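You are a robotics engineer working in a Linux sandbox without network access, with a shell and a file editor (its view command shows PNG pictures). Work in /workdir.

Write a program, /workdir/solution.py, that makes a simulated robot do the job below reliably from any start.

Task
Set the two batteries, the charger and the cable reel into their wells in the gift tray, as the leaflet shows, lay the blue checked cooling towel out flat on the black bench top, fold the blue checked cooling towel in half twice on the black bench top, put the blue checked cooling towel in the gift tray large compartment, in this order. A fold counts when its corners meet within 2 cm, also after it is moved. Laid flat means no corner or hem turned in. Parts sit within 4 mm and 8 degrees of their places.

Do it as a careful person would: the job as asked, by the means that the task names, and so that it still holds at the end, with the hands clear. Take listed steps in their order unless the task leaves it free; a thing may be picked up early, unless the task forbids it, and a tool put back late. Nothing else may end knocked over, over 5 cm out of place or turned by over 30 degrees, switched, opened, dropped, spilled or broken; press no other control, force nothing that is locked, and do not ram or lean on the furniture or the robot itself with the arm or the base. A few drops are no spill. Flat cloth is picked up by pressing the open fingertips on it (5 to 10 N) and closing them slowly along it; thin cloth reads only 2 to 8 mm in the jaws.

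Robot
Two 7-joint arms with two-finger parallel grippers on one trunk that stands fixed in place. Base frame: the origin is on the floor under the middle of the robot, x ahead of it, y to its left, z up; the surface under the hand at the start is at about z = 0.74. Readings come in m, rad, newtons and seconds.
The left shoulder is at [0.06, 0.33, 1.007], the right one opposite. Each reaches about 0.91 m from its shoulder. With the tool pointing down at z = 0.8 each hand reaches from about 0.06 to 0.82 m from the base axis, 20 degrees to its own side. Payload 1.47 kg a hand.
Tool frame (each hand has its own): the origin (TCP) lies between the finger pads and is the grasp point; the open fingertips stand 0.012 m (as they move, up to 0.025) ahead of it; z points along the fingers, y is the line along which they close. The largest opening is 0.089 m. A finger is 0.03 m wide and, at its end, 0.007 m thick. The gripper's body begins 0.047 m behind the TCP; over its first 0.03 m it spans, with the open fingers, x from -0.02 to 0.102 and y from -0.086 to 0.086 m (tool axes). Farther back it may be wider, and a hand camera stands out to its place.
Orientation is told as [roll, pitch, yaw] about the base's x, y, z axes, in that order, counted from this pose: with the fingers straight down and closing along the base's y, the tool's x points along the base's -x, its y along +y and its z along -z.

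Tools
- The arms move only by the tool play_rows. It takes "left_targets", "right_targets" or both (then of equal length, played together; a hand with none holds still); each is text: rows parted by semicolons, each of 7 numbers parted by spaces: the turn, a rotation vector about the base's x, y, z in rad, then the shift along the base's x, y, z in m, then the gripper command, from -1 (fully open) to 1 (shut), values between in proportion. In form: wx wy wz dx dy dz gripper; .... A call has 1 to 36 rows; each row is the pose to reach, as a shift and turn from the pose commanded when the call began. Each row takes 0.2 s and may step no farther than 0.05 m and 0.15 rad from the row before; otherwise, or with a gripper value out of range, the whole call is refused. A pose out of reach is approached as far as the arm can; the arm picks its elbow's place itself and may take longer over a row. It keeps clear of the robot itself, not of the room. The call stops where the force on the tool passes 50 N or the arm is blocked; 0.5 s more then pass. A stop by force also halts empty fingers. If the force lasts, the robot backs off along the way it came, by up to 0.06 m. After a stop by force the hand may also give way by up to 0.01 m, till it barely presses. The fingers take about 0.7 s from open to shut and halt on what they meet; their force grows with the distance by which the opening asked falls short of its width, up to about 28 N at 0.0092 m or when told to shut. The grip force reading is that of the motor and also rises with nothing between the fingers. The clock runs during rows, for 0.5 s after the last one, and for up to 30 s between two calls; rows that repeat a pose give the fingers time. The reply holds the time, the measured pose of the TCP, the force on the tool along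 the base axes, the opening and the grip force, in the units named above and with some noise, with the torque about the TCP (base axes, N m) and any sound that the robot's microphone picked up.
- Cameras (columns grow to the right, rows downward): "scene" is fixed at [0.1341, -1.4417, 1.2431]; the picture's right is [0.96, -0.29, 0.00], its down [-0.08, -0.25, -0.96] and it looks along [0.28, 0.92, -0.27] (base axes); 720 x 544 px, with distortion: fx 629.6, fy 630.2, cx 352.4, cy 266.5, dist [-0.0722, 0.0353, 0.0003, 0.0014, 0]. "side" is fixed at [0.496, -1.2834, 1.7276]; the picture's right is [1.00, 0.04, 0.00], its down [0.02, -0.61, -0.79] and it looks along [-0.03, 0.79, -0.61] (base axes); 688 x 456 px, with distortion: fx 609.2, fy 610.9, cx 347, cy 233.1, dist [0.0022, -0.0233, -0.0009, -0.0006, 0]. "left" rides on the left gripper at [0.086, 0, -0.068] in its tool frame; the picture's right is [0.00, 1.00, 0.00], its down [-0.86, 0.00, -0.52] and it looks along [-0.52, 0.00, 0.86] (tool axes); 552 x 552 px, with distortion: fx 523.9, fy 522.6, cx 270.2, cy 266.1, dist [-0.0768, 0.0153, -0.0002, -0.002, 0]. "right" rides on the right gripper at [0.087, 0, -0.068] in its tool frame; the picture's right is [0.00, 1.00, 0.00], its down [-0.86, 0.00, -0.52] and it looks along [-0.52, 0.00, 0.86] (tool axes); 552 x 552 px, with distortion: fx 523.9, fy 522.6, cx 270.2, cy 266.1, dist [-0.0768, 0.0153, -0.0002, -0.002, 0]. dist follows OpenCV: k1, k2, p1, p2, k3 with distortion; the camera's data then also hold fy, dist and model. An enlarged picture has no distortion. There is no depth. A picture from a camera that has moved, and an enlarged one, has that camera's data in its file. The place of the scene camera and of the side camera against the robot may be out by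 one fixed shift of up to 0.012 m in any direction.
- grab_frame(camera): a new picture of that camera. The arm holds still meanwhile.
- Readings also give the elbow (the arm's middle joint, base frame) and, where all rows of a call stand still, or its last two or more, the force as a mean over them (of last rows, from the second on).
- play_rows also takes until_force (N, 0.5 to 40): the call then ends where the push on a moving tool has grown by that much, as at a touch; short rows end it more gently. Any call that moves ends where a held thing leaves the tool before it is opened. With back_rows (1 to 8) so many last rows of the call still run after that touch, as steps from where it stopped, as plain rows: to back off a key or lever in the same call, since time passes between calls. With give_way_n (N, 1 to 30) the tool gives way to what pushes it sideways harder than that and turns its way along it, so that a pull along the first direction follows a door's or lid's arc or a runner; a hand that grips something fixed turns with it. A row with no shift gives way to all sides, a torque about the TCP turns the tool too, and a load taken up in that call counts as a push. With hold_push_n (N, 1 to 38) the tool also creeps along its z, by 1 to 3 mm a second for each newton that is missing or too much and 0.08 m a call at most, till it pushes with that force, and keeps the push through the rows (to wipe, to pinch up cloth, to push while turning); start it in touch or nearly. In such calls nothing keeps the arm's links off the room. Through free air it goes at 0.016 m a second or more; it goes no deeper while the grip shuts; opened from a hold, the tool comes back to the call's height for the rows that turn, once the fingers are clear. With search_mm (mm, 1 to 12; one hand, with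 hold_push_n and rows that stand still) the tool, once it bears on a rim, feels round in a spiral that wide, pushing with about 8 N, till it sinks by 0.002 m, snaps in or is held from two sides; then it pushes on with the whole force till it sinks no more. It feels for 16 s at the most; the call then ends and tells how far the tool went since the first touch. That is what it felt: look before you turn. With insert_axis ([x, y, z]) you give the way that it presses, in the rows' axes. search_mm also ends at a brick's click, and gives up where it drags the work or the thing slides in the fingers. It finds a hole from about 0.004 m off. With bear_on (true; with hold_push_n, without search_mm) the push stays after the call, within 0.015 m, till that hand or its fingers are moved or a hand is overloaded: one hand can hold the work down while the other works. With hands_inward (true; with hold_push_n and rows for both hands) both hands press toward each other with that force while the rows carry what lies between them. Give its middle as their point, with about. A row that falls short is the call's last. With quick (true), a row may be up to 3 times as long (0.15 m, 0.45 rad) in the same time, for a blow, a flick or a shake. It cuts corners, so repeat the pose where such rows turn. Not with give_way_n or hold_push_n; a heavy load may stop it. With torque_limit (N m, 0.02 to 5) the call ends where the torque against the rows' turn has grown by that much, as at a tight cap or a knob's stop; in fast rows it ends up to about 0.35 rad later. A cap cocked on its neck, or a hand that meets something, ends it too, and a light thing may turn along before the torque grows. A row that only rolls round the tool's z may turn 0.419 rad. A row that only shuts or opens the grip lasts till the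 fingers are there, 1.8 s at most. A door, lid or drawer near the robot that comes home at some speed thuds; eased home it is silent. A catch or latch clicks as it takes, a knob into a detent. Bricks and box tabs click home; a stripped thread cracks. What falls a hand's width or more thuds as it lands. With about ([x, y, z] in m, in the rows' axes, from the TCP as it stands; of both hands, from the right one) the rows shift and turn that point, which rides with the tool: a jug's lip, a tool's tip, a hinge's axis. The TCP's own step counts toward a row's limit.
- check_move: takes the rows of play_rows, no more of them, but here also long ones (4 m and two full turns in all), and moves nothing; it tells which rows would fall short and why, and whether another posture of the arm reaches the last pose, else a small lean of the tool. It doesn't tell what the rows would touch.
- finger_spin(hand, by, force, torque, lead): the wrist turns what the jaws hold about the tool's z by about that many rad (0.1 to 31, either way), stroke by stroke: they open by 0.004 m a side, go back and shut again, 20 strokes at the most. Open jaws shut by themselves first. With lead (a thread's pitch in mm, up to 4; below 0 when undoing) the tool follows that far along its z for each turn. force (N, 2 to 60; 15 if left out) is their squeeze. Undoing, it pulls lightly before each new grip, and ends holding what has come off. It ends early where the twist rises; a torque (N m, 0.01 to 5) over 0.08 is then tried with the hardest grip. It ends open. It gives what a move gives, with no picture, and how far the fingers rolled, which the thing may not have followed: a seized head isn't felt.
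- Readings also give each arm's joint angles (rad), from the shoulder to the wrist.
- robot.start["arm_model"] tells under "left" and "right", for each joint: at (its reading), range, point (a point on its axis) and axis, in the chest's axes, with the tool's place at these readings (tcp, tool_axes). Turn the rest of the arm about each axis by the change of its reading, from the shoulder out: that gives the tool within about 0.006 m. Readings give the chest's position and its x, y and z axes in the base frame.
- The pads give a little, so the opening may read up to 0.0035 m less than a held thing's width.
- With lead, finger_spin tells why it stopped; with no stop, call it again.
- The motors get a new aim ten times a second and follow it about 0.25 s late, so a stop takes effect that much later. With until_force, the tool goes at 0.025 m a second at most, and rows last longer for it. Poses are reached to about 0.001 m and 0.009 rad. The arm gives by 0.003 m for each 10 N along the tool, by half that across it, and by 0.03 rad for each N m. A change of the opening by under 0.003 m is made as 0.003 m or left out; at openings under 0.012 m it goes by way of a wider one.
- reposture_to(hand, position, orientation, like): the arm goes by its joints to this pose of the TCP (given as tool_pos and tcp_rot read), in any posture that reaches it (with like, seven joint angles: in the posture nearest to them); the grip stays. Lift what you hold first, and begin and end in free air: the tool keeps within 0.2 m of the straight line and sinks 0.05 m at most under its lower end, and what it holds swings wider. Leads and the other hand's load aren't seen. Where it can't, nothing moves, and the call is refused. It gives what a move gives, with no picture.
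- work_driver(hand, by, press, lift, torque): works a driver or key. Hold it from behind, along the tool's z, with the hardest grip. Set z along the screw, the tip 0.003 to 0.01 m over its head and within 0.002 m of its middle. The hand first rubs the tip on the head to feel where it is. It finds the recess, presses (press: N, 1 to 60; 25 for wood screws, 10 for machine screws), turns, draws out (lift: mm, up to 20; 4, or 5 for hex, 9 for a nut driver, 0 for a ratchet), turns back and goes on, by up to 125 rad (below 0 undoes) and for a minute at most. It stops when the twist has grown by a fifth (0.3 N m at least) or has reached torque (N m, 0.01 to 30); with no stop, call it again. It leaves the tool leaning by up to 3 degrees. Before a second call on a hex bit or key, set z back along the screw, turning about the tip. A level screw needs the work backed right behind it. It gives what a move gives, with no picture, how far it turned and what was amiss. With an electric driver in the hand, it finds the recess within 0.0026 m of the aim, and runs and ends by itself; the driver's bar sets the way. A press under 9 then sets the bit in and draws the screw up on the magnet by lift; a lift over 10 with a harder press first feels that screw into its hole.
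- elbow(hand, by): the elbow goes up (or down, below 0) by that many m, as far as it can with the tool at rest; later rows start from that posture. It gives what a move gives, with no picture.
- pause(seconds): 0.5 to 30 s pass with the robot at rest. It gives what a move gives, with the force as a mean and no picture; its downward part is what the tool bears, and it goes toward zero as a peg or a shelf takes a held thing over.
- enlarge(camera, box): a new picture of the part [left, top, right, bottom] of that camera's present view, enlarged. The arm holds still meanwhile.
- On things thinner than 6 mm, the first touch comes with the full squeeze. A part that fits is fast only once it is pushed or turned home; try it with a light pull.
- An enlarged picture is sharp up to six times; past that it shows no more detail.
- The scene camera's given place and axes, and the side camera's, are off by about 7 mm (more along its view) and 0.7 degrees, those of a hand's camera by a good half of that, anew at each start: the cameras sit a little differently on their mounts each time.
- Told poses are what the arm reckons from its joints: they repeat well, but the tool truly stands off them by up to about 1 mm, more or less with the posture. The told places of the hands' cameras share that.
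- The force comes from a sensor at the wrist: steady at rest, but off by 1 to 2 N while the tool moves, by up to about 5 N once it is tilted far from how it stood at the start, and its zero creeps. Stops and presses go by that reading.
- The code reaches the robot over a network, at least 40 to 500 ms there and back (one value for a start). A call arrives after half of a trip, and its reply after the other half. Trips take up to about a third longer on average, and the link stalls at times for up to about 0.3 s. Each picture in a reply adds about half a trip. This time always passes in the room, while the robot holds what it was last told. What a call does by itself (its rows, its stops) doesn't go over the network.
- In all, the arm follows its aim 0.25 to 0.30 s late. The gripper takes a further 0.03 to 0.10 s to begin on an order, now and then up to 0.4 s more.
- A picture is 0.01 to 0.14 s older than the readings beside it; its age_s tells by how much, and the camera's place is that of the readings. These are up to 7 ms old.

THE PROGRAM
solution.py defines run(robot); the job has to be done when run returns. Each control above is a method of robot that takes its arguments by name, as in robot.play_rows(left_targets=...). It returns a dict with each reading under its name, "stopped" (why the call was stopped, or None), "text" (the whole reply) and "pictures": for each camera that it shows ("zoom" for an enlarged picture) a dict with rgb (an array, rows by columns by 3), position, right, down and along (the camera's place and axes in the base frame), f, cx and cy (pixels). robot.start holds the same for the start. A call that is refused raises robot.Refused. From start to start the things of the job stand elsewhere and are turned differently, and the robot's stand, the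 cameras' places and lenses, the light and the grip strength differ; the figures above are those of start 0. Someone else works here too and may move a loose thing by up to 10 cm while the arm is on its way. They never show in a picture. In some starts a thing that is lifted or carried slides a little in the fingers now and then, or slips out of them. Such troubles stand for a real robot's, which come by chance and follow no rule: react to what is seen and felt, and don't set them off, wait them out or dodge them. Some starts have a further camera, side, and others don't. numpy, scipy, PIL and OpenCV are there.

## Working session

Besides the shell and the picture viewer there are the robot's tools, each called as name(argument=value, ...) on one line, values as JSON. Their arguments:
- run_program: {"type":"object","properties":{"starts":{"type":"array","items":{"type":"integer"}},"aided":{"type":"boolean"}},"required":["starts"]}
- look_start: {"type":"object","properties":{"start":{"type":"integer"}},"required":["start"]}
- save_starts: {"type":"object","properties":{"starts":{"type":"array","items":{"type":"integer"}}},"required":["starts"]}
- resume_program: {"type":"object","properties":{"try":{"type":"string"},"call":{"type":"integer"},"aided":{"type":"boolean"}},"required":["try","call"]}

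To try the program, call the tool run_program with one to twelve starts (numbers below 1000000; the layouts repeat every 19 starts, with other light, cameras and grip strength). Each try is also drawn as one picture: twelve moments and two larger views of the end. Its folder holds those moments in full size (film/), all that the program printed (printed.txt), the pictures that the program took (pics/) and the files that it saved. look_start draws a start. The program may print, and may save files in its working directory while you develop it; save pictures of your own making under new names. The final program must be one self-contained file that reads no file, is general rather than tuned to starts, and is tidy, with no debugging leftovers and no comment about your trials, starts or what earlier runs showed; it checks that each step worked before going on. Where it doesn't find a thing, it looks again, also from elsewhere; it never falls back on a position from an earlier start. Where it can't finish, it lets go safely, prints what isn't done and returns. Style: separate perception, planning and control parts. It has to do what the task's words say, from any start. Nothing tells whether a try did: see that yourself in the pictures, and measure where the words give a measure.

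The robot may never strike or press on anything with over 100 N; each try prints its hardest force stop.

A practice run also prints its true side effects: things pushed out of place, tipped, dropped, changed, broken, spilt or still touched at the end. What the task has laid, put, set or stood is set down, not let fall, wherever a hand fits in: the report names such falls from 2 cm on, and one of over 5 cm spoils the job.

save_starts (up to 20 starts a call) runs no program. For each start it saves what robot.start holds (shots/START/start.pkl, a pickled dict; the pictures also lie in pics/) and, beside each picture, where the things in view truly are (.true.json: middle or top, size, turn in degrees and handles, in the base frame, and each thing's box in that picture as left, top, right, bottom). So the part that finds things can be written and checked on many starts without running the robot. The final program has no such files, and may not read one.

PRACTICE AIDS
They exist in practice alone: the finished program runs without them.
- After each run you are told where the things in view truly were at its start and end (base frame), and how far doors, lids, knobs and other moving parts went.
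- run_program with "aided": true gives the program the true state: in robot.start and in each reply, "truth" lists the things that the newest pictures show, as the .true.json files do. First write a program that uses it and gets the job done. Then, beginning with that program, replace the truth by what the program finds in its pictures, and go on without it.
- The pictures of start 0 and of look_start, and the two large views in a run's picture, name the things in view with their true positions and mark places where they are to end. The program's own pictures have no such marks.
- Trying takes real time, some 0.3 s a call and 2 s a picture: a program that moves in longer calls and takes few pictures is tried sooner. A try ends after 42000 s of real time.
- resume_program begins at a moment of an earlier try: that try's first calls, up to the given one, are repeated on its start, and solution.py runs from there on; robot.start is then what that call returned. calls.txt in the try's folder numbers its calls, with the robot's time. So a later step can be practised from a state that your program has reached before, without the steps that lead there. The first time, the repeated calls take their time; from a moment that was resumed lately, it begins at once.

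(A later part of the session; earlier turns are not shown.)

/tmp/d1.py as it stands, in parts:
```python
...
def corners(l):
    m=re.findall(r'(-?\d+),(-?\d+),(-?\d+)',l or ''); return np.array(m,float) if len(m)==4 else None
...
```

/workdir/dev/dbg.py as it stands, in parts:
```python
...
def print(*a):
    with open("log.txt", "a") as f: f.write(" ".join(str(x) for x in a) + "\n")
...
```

View /workdir/v/a.jpg

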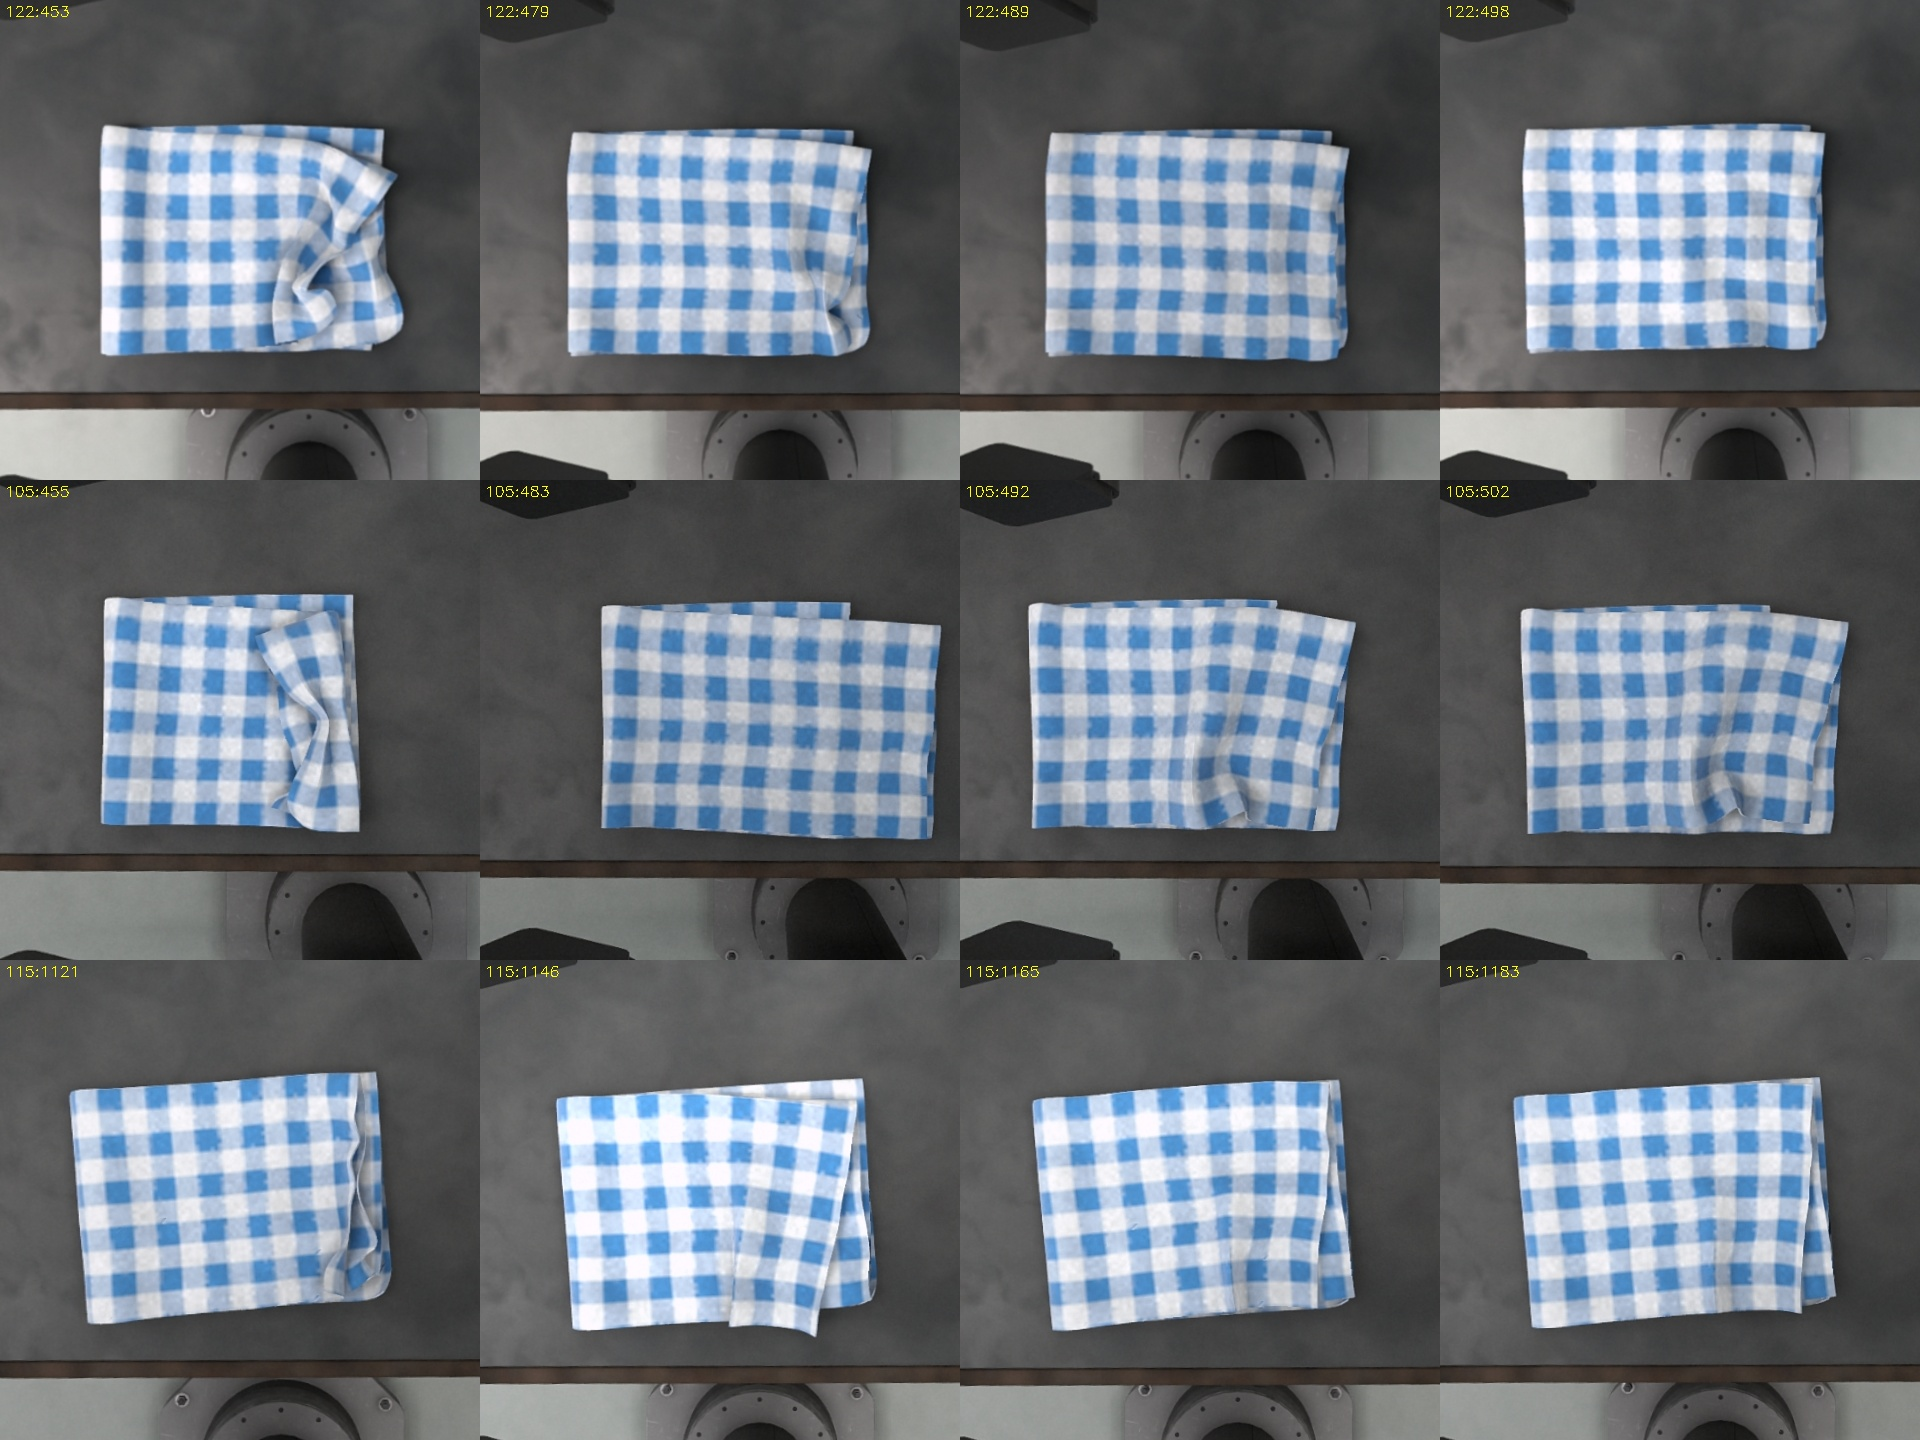

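```bash
cd /workdir/dev; cat /tmp/d1.py; PYTHONPATH=. python3 /tmp/d1.py | tail -60; cat u2.py; python3 u2.py 099 115 116 117 118 119 120 121 122 123 124 125 126
```

```text
import glob,re,numpy as np
rows=[]
for d in sorted(glob.glob('/workdir/runs/09[2-7]_start*')):
    try: L=open(d+'/log.txt').read().split('\n')
    except: continue
    show=None;cur=None;lap=0;bench=None
    for l in L:
        if l.startswith('== lap'): lap=int(l.split()[-1])
        if l.startswith('align'):
            m=re.findall(r'show \[ *(-?\d+) +(-?\d+)\]',l)
            if m: show=-np.array(m[-1],int)
        if l.startswith('survey') and 'SPREAD' in l: bench=l
        if l.startswith('== tow'):
            cur=dict(run=d[-11:].replace('_start','s').strip('/s'),lap=lap,show=show,touch=[],pin=[],bench=bench,xy=l[7:]); rows.append(cur)
        elif cur is not None:
            if l.startswith('  touch'): cur['touch'].append([float(x) for x in re.findall(r'-?[0-9.]+',l)][:4])
            if l.startswith('pinched'): cur['pin'].append(float(l.split()[1]))
            if l.startswith('hover'): cur['hover']=l
            if l.startswith('packed'): cur['packed']=l
            if l.startswith('in tray'): cur['tray']=np.array(re.findall(r'\[ *(-?\d+) +(-?\d+)\]',l)[0],int)
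            if 'put_in_tray' in l: cur=None
def corners(l):
    m=re.findall(r'(-?\d+),(-?\d+),(-?\d+)',l or ''); return np.array(m,float) if len(m)==4 else None
for r in rows:
    b,p=corners(r['bench']),corners(r.get('packed'))
    dr=None
    if b is not None and p is not None:
        # flap = two highest on the bench (mean z)
        pairs=[((0,1),(2,3)),((2,3),(0,1)),((0,3),(1,2)),((1,2),(0,3))]
        f,ba=max(pairs,key=lambda q:b[list(q[0]),2].mean()-b[list(q[1]),2].mean())
        ob=b[list(f),:2].mean(0)-b[list(ba),:2].mean(0); op=p[list(f),:2].mean(0)-p[list(ba),:2].mean(0)
        dr=np.array([-op[1],op[0]])-ob
    t=r['touch'][-1] if r['touch'] else [0]*4
    print(r['run'],r['lap'],'show',r['show'],'tray',r.get('tray'),'drift',None if dr is None else dr.round().astype(int),'|',None if dr is None else int(np.linalg.norm(dr)),'| n',len(r['touch']),'thick %.1f z %.1f F %.1f lev %.0f'%tuple(t),'pin',r['pin'], re.sub(r'.*\] \[','[',r.get('hover',''))[:34])
092s31 0 show None tray [2 6] drift [0 2] | 2 | n 2 thick 5.0 z 2.4 F 8.2 lev -4 pin [8.0] [3.515 1.631] 1.525 1.256
092s32 0 show None tray [6 9] drift [8 0] | 8 | n 2 thick 4.3 z 2.1 F 9.5 lev 7 pin [3.2] [ 4.991 -5.342] 2.952 1.346
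092s36 0 show None tray [6 3] drift [0 0] | 0 | n 2 thick 5.0 z 2.2 F 8.8 lev -15 pin [6.4] [ 2.328 -3.532] 2.452 1.223
094s50 0 show None tray [2 5] drift [-2  3] | 3 | n 2 thick 4.3 z 2.3 F 8.8 lev -7 pin [6.8] [11.204 -7.994] 2.768 1.217
094s51 0 show None tray [6 5] drift [3 0] | 3 | n 2 thick 5.0 z 2.5 F 8.9 lev 9 pin [4.0] [ 2.385 -3.076] 2.101 1.392
094s54 0 show None tray [2 3] drift [-1  0] | 1 | n 2 thick 5.0 z 2.6 F 9.2 lev 4 pin [6.0] [ 5.051 -2.164] 2.223 1.354
094s55 0 show None tray [1 3] drift [0 3] | 3 | n 2 thick 4.8 z 1.6 F 9.6 lev 7 pin [7.2] [ 3.011 -9.007] 0.000 1.268
094s56 1 show None tray [5 5] drift [2 0] | 2 | n 2 thick 5.0 z 1.9 F 8.6 lev 3 pin [4.8] [ 2.891 -4.694] 2.120 1.256
094s57 0 show None tray [0 6] drift [-1  2] | 1 | n 2 thick 4.9 z 2.4 F 9.3 lev 1 pin [6.5] [ 8.913 -6.917] 4.174 1.328
094s58 0 show None tray [1 5] drift [ 2 -1] | 2 | n 2 thick 4.8 z 2.0 F 8.7 lev -6 pin [6.4] [ 1.104 -6.035] 1.760 1.326
094s60 0 show None tray [1 5] drift [1 0] | 1 | n 3 thick 5.2 z 1.9 F 9.1 lev 4 pin [7.1] [ 2.51  -5.878] 1.757 1.218
094s61 1 show None tray [4 3] drift [ 2 -1] | 1 | n 1 thick 4.0 z 2.0 F 5.0 lev 0 pin [5.1] [ 4.945 -6.487] 1.680 1.337
095s67 0 show [5 4] tray [6 7] drift [1 0] | 1 | n 2 thick 5.0 z 2.1 F 8.9 lev 4 pin [6.1] [1.055 0.525] 2.724 1.354
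095s68 0 show [4 3] tray [4 3] drift [-1  0] | 1 | n 2 thick 5.0 z 2.0 F 8.8 lev 9 pin [6.0] [ 2.617 -3.583] 1.663 1.322
095s69 0 show [6 4] tray [7 3] drift [1 0] | 1 | n 7 thick 11.7 z 4.2 F 8.2 lev 35 pin [5.0] [ 6.309 -4.566] 1.514 1.322
095s70 0 show [2 3] tray [16  8] drift [14  6] | 15 | n 2 thick 5.0 z 2.5 F 8.4 lev 12 pin [5.9] [ 4.259 -0.299] 2.425 1.352
095s71 0 show [ 3 11] tray [8 8] drift [ 1 -1] | 1 | n 2 thick 4.4 z 2.7 F 9.6 lev 7 pin [6.9] [ 6.311 -3.895] 1.561 1.277
095s73 0 show [3 2] tray [26  2] drift [22  0] | 22 | n 2 thick 5.0 z 1.8 F 9.9 lev -2 pin [6.0] [ 4.021 -1.048] 3.123 1.212
095s74 0 show [5 7] tray [4 7] drift [-2  0] | 2 | n 3 thick 5.5 z 2.3 F 9.7 lev -2 pin [6.7] [-0.308 -2.344] 0.699 1.284
095s75 0 show [4 2] tray [5 3] drift [2 0] | 1 | n 3 thick 5.5 z 1.8 F 9.3 lev 3 pin [6.8] [5.296 1.235] 2.892 1.305
095s77 0 show [3 5] tray [ 4 11] drift [2 3] | 3 | n 1 thick 4.0 z 2.4 F 5.7 lev 8 pin [12.0] [ 2.546 -1.463] 1.206 1.190
095s78 0 show [9 8] tray [11  5] drift [-2 -4] | 4 | n 2 thick 4.6 z 1.7 F 9.4 lev -4 pin [4.9] [ 5.621 -5.257] 0.356 1.290
096s79 0 show [4 1] tray [2 2] drift [-1  0] | 1 | n 2 thick 5.0 z 2.0 F 9.0 lev 9 pin [4.8] [ 1.841 -2.154] 2.503 1.311
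096s81 0 show [2 5] tray [2 4] drift [ 0 -1] | 1 | n 3 thick 5.5 z 0.8 F 9.4 lev 3 pin [4.8] [ 3.07  -0.765] 2.826 1.347
096s82 0 show [2 6] tray [1 3] drift [-2  0] | 1 | n 2 thick 5.0 z 2.6 F 8.9 lev 1 pin [4.3] [ 1.233 -0.452] 2.075 1.284
096s83 0 show [4 4] tray [6 6] drift [4 0] | 4 | n 2 thick 5.0 z 2.6 F 8.8 lev -1 pin [6.0] [3.925 0.98 ] 3.325 1.279
096s84 0 show [5 1] tray [2 3] drift [-2  2] | 2 | n 3 thick 5.1 z 3.2 F 9.2 lev -8 pin [4.3] [ 0.31  -0.974] 2.505 1.278
096s87 0 show [2 3] tray [0 4] drift [0 0] | 0 | n 2 thick 5.0 z 3.5 F 8.8 lev 3 pin [3.9] [ 4.476 -1.762] 3.017 1.290
096s88 0 show [ 2 10] tray [3 4] drift [-2 -2] | 2 | n 2 thick 5.0 z 1.8 F 9.7 lev 5 pin [4.8] [ 0.375 -3.38 ] 0.597 1.372
096s89 0 show [1 5] tray [1 5] drift [-2  0] | 1 | n 2 thick 4.6 z 1.9 F 9.0 lev -2 pin [6.5] [ 1.322 -8.362] 0.000 1.297
096s90 0 show [2 3] tray [ 1 -1] drift [1 0] | 1 | n 2 thick 4.4 z 0.6 F 7.9 lev -2 pin [4.8] [ 2.006 -7.246] 0.287 1.377
97s100 0 show [5 4] tray [6 3] drift [ 2 -3] | 3 | n 3 thick 4.6 z 2.5 F 8.0 lev 8 pin [4.4] [ 4.224 -1.899] 2.193 1.369
97s100 2 show [6 1] tray [4 1] drift [ 2 -2] | 3 | n 1 thick 4.0 z 2.4 F 1.9 lev -4 pin [4.0] [ 4.376 -7.755] 1.164 1.300
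97s101 0 show [4 1] tray None drift [ 34 -10] | 35 | n 2 thick 5.0 z 2.4 F 9.2 lev 10 pin [2.8] [ 3.833 -2.195] 3.227 1.300
97s101 2 show [3 2] tray [ 4 10] drift [-2  8] | 7 | n 2 thick 4.7 z 1.7 F 8.5 lev 7 pin [7.2] [ 5.642 -0.241] 2.931 1.322
097s91 0 show [3 5] tray [4 7] drift [1 0] | 1 | n 2 thick 5.0 z 2.6 F 9.4 lev -3 pin [6.5] [ 4.175 -1.518] 2.588 1.366
097s91 1 show [4 5] tray [2 5] drift [-2 -1] | 2 | n 2 thick 5.0 z 2.7 F 9.9 lev 11 pin [6.5] [3.657 0.548] 3.434 1.300
097s92 1 show [4 4] tray [ 6 14] drift [3 5] | 5 | n 2 thick 4.8 z 2.5 F 9.4 lev 3 pin [3.6] [4.113 0.668] 3.918 1.254
097s92 2 show [5 0] tray [9 0] drift [4 1] | 4 | n 2 thick 5.0 z 2.3 F 8.6 lev -6 pin [3.2] [1.094 0.505] 1.680 1.343
097s93 1 show [2 5] tray [5 7] drift [2 1] | 2 | n 2 thick 5.0 z 1.6 F 7.7 lev 4 pin [6.0] [ 6.183 -0.87 ] 3.388 1.316
097s94 0 show [3 6] tray [3 4] drift [0 2] | 1 | n 1 thick 4.0 z 2.0 F 5.0 lev -21 pin [3.9] [  3.304 -10.954] 1.192 1.288
097s95 0 show [3 5] tray [-4 11] drift [26  8] | 27 | n 3 thick 6.0 z 2.6 F 8.6 lev -11 pin [4.1] [4.492 0.954] 3.337 1.364
097s95 1 show [3 7] tray [13 12] drift [8 5] | 9 | n 3 thick 5.3 z 2.6 F 9.0 lev -7 pin [6.9] [5.137 0.275] 3.386 1.252
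097s95 2 show [4 5] tray [4 6] drift [0 1] | 1 | n 2 thick 5.0 z 2.5 F 8.0 lev 7 pin [7.1] [6.395 0.724] 2.761 1.340
097s96 2 show [5 5] tray [10  5] drift [6 0] | 6 | n 2 thick 5.0 z 2.0 F 10.0 lev 3 pin [5.2] [ 2.678 -1.16 ] 2.885 1.259
097s97 0 show [2 3] tray [2 5] drift [ 0 -1] | 1 | n 2 thick 5.0 z 2.6 F 10.2 lev 9 pin [4.0] [3.264 1.366] 2.272 1.358
097s97 2 show [3 2] tray [18  8] drift [20  6] | 20 | n 2 thick 5.0 z 2.5 F 9.6 lev 7 pin [2.7] [2.93  2.303] 2.999 1.354
097s99 1 show [1 3] tray [8 5] drift [8 0] | 7 | n 2 thick 4.3 z 2.0 F 8.9 lev -4 pin [6.8] [ 1.723 -6.352] 1.012 1.141
"""u2.py RUN STARTS: flap offset (across, along) on the bench and in the tray"""
from u import *
from t18 import sheet_of
mm = lambda v: (np.asarray(v) * 1000).round().astype(int)
sh,_=sheet_of(glob.glob('/workdir/runs/095_start75/snap_041_*')[0]); PH=sh.corner_phases()
def kind(v):
    c=v.on_level(v.middle,BENCH_Z)[0]; return {52:'F',40:'Q0',36:'q',38:'T',46:'s',45:'k'}.get(round(100*np.linalg.norm(v.centre-at_height(c,BENCH_Z))),'.')
def edge_ok(v): return lambda P: np.ones(P.shape[:2],bool)
if __name__=='__main__':
  for s in sys.argv[2:]:
    run=sys.argv[1]+'s'+s; F=pics(run); V=[view(f) for f in F]; K=[kind(v) for v in V]
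    calls=[l.split() for l in open('/workdir/runs/%s_start%s/calls.txt'%(sys.argv[1],s))]; G=[int(c[0]) for c in calls if c[3]=='grab_frame']; T=[float(c[1]) for c in calls]
    tray=ph=None; out=''
    for i,(f,v,k) in enumerate(zip(F,V,K)):
        if k=='k' and (t:=find_tray(v)): tray=t
        if k=='F':
            a=WorkArea(tray.centre[0]-.24,tray); S=Sheet(v,functools.partial(a.shows_bench,v))
            if S.shape and S.shape.is_like(FLAT,.016): ph=S.corner_phases()
        if k=='Q0': print(s,out) if out else 0; out='Q%d'%num(f)
        if k=='q' and K[i-1]!='T':
            S=Sheet(v,functools.partial(a.shows_bench,v),BENCH_Z+.006)
            if S.shape: top,outer=S.stack_at(S.shape.corners[0],ph[3][::-1],1,3); out+=' %s'%mm(outer.edges@(top.p-outer.p))
        if k=='T' and K[i-1]!='T': out+=' | tow %d calls %.0fs'%(G[i]-G[i-1],T[G[i]-1]-T[G[i-1]-1])+' dts '+' '.join('%.1f'%x for x in np.diff(T[G[i-1]-1:G[i]])[3:-12])
        if k=='q' and K[i-1]=='T':
            seen=blue_cloth(V[i-1],tray); corner,_=leading_corner(seen,tray.points([-0.2,0.2,0.])[:2])
            S=Sheet(v,functools.partial(a.shows_bench,v),TRAY_FLOOR+.006); top,outer=S.stack_at(corner,ph[3][::-1],1,4); out+=' | tray %s g%d'%(mm(outer.edges@(top.p-outer.p)),mm(top.gap_to(outer)))
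    print(s,out)
115 Q792 [3 9] [4 4] | tow 16 calls 36s dts 1.5 | tray [ 7 15] g16
115 Q1121 [-18   8] [25 -3] [ 0 23] [-1 22] [ 0 20]
115 Q1376 [2 3] | tow 17 calls 42s dts 1.5 1.5 | tray [6 4] g7
116 Q957 [ 3 10] [1 1] [-20 -26]
116 Q1475 | tow 16 calls 38s dts 1.7 | tray [ 6 11] g13
117 Q426 [3 4] [2 2] | tow 32 calls 69s dts 1.8 2.2 1.2 2.1 1.4 2.5 1.6 1.7 2.0 2.2 1.3 6.1 1.9 2.4 1.8 1.6 1.7 | tray [16  4] g17
118 Q376 [1 6] [2 3] | tow 16 calls 37s dts 1.5 | tray [0 2] g2
119 Q570 [2 7] [3 2] | tow 17 calls 36s dts 1.5 1.4 | tray [7 6] g10
120 Q297 [1 9] [1 5] | tow 16 calls 36s dts 1.8 | tray [1 4] g4
121 Q319 [ 2 11] [1 5] | tow 17 calls 35s dts 1.6 2.1 | tray [2 4] g5
122 Q453 [-1  3] [1 5] [2 6]
122 Q786 [1 6] [2 2] | tow 33 calls 63s dts 1.4 1.8 0.8 1.6 1.0 2.1 1.2 1.2 1.4 1.8 0.8 5.6 1.6 2.0 1.4 1.2 1.5 1.4 | tray [14  6] g15
123 Q414 [4 3] | tow 34 calls 70s dts 1.6 1.6 2.0 1.1 5.8 1.3 2.2 1.4 1.2 1.6 2.0 1.0 5.9 1.7 2.3 1.6 1.5 1.8 1.6 | tray [8 3] g8
124 Q1021 [2 2] | tow 24 calls 46s dts 1.5 1.9 0.9 1.7 1.1 2.1 1.3 1.0 1.5 | tray [5 5] g7
125 Q327 [1 9] [1 3] | tow 16 calls 30s dts 1.3 | tray [3 5] g5
126 Q356 [ 3 10] [3 8] | tow 15 calls 39s dts  | tray [ 0 19] g19
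126 Q700 [ 1 10] [0 1] [0 1] [3 1] [2 0] | tow 17 calls 38s dts 1.5 1.5 | tray [2 0] g2
```

```bash
cd /workdir/dev; cat > /tmp/d2.py <<'EOF'
import io,contextlib
with contextlib.redirect_stdout(io.StringIO()): exec(open('/tmp/d1.py').read())
D=[]
sp=lambda c:np.linalg.norm(c[:,None]-c,axis=2).max()
for r in rows:
    b,p=corners(r['bench']),corners(r.get('packed'))
    if b is None or p is None: continue
    pairs=[((0,1),(2,3)),((2,3),(0,1)),((0,3),(1,2)),((1,2),(0,3))]
    f,ba=max(pairs,key=lambda q:b[list(q[0]),2].mean()-b[list(q[1]),2].mean())
    p=np.column_stack([-p[:,1],p[:,0],p[:,2]]); D.append((r['run'],b,p,list(f),r['show']))
print([int(sp(d[1])) for d in D]); print([int(sp(d[2])) for d in D])
for mode in ('abs',):
  for lx in (-3,0,2,4,6,8):
    out=[]
    for ly in (-4,0,2,4):
        S=[];B=[]
        for run,b,p,f,show in D:
            show=np.array([3,4]) if show is None else show
            q=p.copy(); q[f,:2]-=show+[lx,ly]; S.append(sp(q)); q=b.copy(); q[f,:2]-=show+[lx,ly]; B.append(sp(q))
        S=np.array(S);B=np.array(B); out.append('%2d/%2d/%2d b%d m%.0f'%((S>20).sum(),(S>17).sum(),(S>14).sum(),(B>17).sum(),np.median(S)))
    print(lx,' | '.join(out))
print(len(D))
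for run,b,p,f,show in D[12:]:
    o=np.argsort(b[:,2]); print(run,show,' '.join('%3d,%3d,%2d |'%tuple(b[k]-[*b[o[0],:2],0]) for k in o), int(sp(b)))
EOF
python3 /tmp/d2.py
```

```text
[9, 25, 8, 26, 11, 9, 15, 10, 20, 9, 11, 15, 9, 11, 16, 14, 31, 15, 19, 11, 21, 24, 9, 6, 11, 10, 8, 13, 9, 9, 15, 17, 15, 19, 18, 9, 9, 11, 17, 16, 18, 17, 13, 13, 10, 10, 5, 17]
[9, 27, 8, 24, 13, 9, 17, 14, 21, 8, 8, 15, 9, 13, 14, 26, 30, 32, 16, 12, 22, 23, 8, 6, 12, 9, 9, 15, 8, 8, 18, 19, 19, 42, 20, 11, 9, 18, 19, 18, 18, 36, 21, 13, 15, 10, 23, 22]
-3 13/23/27 b13 m15 | 12/23/30 b13 m16 | 13/24/30 b15 m17 | 15/25/35 b16 m17
0 12/23/27 b12 m15 | 13/21/26 b13 m15 | 13/21/28 b13 m15 | 13/23/35 b14 m16
2 12/20/26 b12 m16 | 11/21/27 b14 m15 | 10/21/29 b14 m15 | 13/23/33 b16 m16
4 11/22/28 b15 m16 | 11/21/28 b13 m16 | 12/22/30 b15 m16 | 13/24/35 b19 m17
6 10/21/34 b19 m16 | 11/22/33 b19 m16 | 12/24/34 b20 m17 | 14/26/38 b22 m17
8 12/24/39 b26 m17 | 11/26/36 b26 m17 | 15/25/37 b26 m18 | 17/29/40 b30 m18
48
095s67 [5 4]   0,  0, 4 |  -2, -4, 5 |   6, -5, 9 |   1,  0, 9 | 9
095s68 [4 3]   0,  0, 0 |   3,  8, 5 |   3,  1,10 |   5, -1,10 | 11
095s69 [6 4]   0,  0, 3 |  -8,  7, 3 | -14,  8, 6 |  -9,  3,11 | 16
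095s70 [2 3]   0,  0, 0 |  -1,  0, 1 |   3, -1, 7 |   3,  2,14 | 14
095s71 [ 3 11]   0,  0, 0 |  -3, 13, 0 |   9,-16, 2 |   3, -5, 9 | 31
095s73 [3 2]   0,  0, 2 |   2,  2, 4 |   6,  2, 5 |   7,  6,15 | 15
095s74 [5 7]   0,  0, 2 |  -7, 12, 4 |   5,  1,14 |   1,  6,17 | 19
095s75 [4 2]   0,  0, 0 |  -5,  3, 1 |   5,  1, 7 |   2,  1, 9 | 11
095s77 [3 5]   0,  0, 0 |   6, -2, 2 |   2,  2, 7 |  20,  1, 7 | 21
095s78 [9 8]   0,  0, 2 |  11,-10, 5 |  12,-11, 7 |  17,-17, 8 | 24
096s79 [4 1]   0,  0, 0 |   3,  4, 2 |   3,  3, 7 |   3,  1, 9 | 9
096s81 [2 5]   0,  0, 5 |   1,  2, 6 |   1,  3, 9 |  -1,  3,11 | 6
096s82 [2 6]   0,  0, 0 |   3,  5, 5 |   1,  5, 9 |   0,  4,11 | 11
096s83 [4 4]   0,  0, 3 |  -7, -2, 7 |  -4,  2, 9 |  -6,  1,12 | 10
096s84 [5 1]   0,  0, 3 |  -7, -2, 7 |  -5, -4, 7 |  -3, -5, 7 | 8
096s87 [2 3]   0,  0, 0 |  -3,  4, 4 |  -2,  7,11 |  -1,  5,13 | 13
096s88 [ 2 10]   0,  0, 3 |   5, -4, 4 |  -1,  3, 4 |   4,  2, 7 | 9
096s89 [1 5]   0,  0, 0 |   5, -3, 1 |   6,  2, 2 |   1, -1, 9 | 9
096s90 [2 3]   0,  0, 0 |  -5,  5, 0 |  -3,  5, 8 |  -1,  6,14 | 15
97s100 [5 4]   0,  0, 0 |   6,  3, 8 |  -3,  9, 8 |   0,  8,16 | 17
97s100 [6 1]   0,  0, 2 |   1,  2, 3 |  -2,  6,12 |   5,  0,17 | 15
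97s101 [4 1]   0,  0, 0 |   2,  3, 7 |   1,  5, 8 |   6,  5,18 | 19
97s101 [3 2]   0,  0, 0 |   3,  2, 7 |   4,  5, 8 |   1,  6,17 | 18
097s91 [3 5]   0,  0, 0 |  -3,  2, 1 |   6,  0, 2 |   5,  3, 5 | 9
097s91 [4 5]   0,  0, 0 |   4,  1, 2 |   6,  3, 3 |   5,  5, 7 | 9
097s92 [4 4]   0,  0, 0 |   6,  3, 2 |  -1,  6, 2 |   3,  6, 9 | 11
097s92 [5 0]   0,  0, 0 |   2,  2, 2 |   7,  1,10 |   8,  0,16 | 17
097s93 [2 5]   0,  0, 0 |   4,  2, 2 |   6,  8,11 |   3,  8,14 | 16
097s94 [3 6]   0,  0, 0 |  -2,  4, 0 |   0, -4, 5 |   5,  4,17 | 18
097s95 [3 5]   0,  0, 0 |   0,  6, 5 |   6,  6, 5 |   2,  8,15 | 17
097s95 [3 7]   0,  0, 0 |  11,  4, 6 |   4,  4, 6 |   2,  8,11 | 13
097s95 [4 5]   0,  0, 3 |   1, -5, 5 |  11,  0,11 |   3,  0,12 | 13
097s96 [5 5]   0,  0, 5 |   3, -5, 5 |  10, -1, 9 |   4,  1,13 | 10
097s97 [2 3]   0,  0, 0 |   3,  5, 4 |   3,  3, 8 |  -2,  5, 9 | 10
097s97 [3 2]   0,  0, 0 |   0, -4, 0 |   1, -1, 4 |  -1, -3, 5 | 5
097s99 [1 3]   0,  0, 0 |   2,  8, 2 |   9,  6, 8 |   2, 10,14 | 17
```

```bash
cd /workdir/runs/099_start116; ls; cat printed.txt | head -20; ls film | head -40
```

```text
calls.txt
film
film.png
pics
printed.txt
solution.py
The towel is not neat on the bench: folding it anew.
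The towel is not neat on the bench: folding it anew.
00_0s.png
01_83s.png
02_142s.png
03_287s.png
04_562s.png
05_780s.png
06_1082s.png
07_1339s.png
08_1829s.png
09_2499s.png
10_2772s.png
11_3132s.png
```

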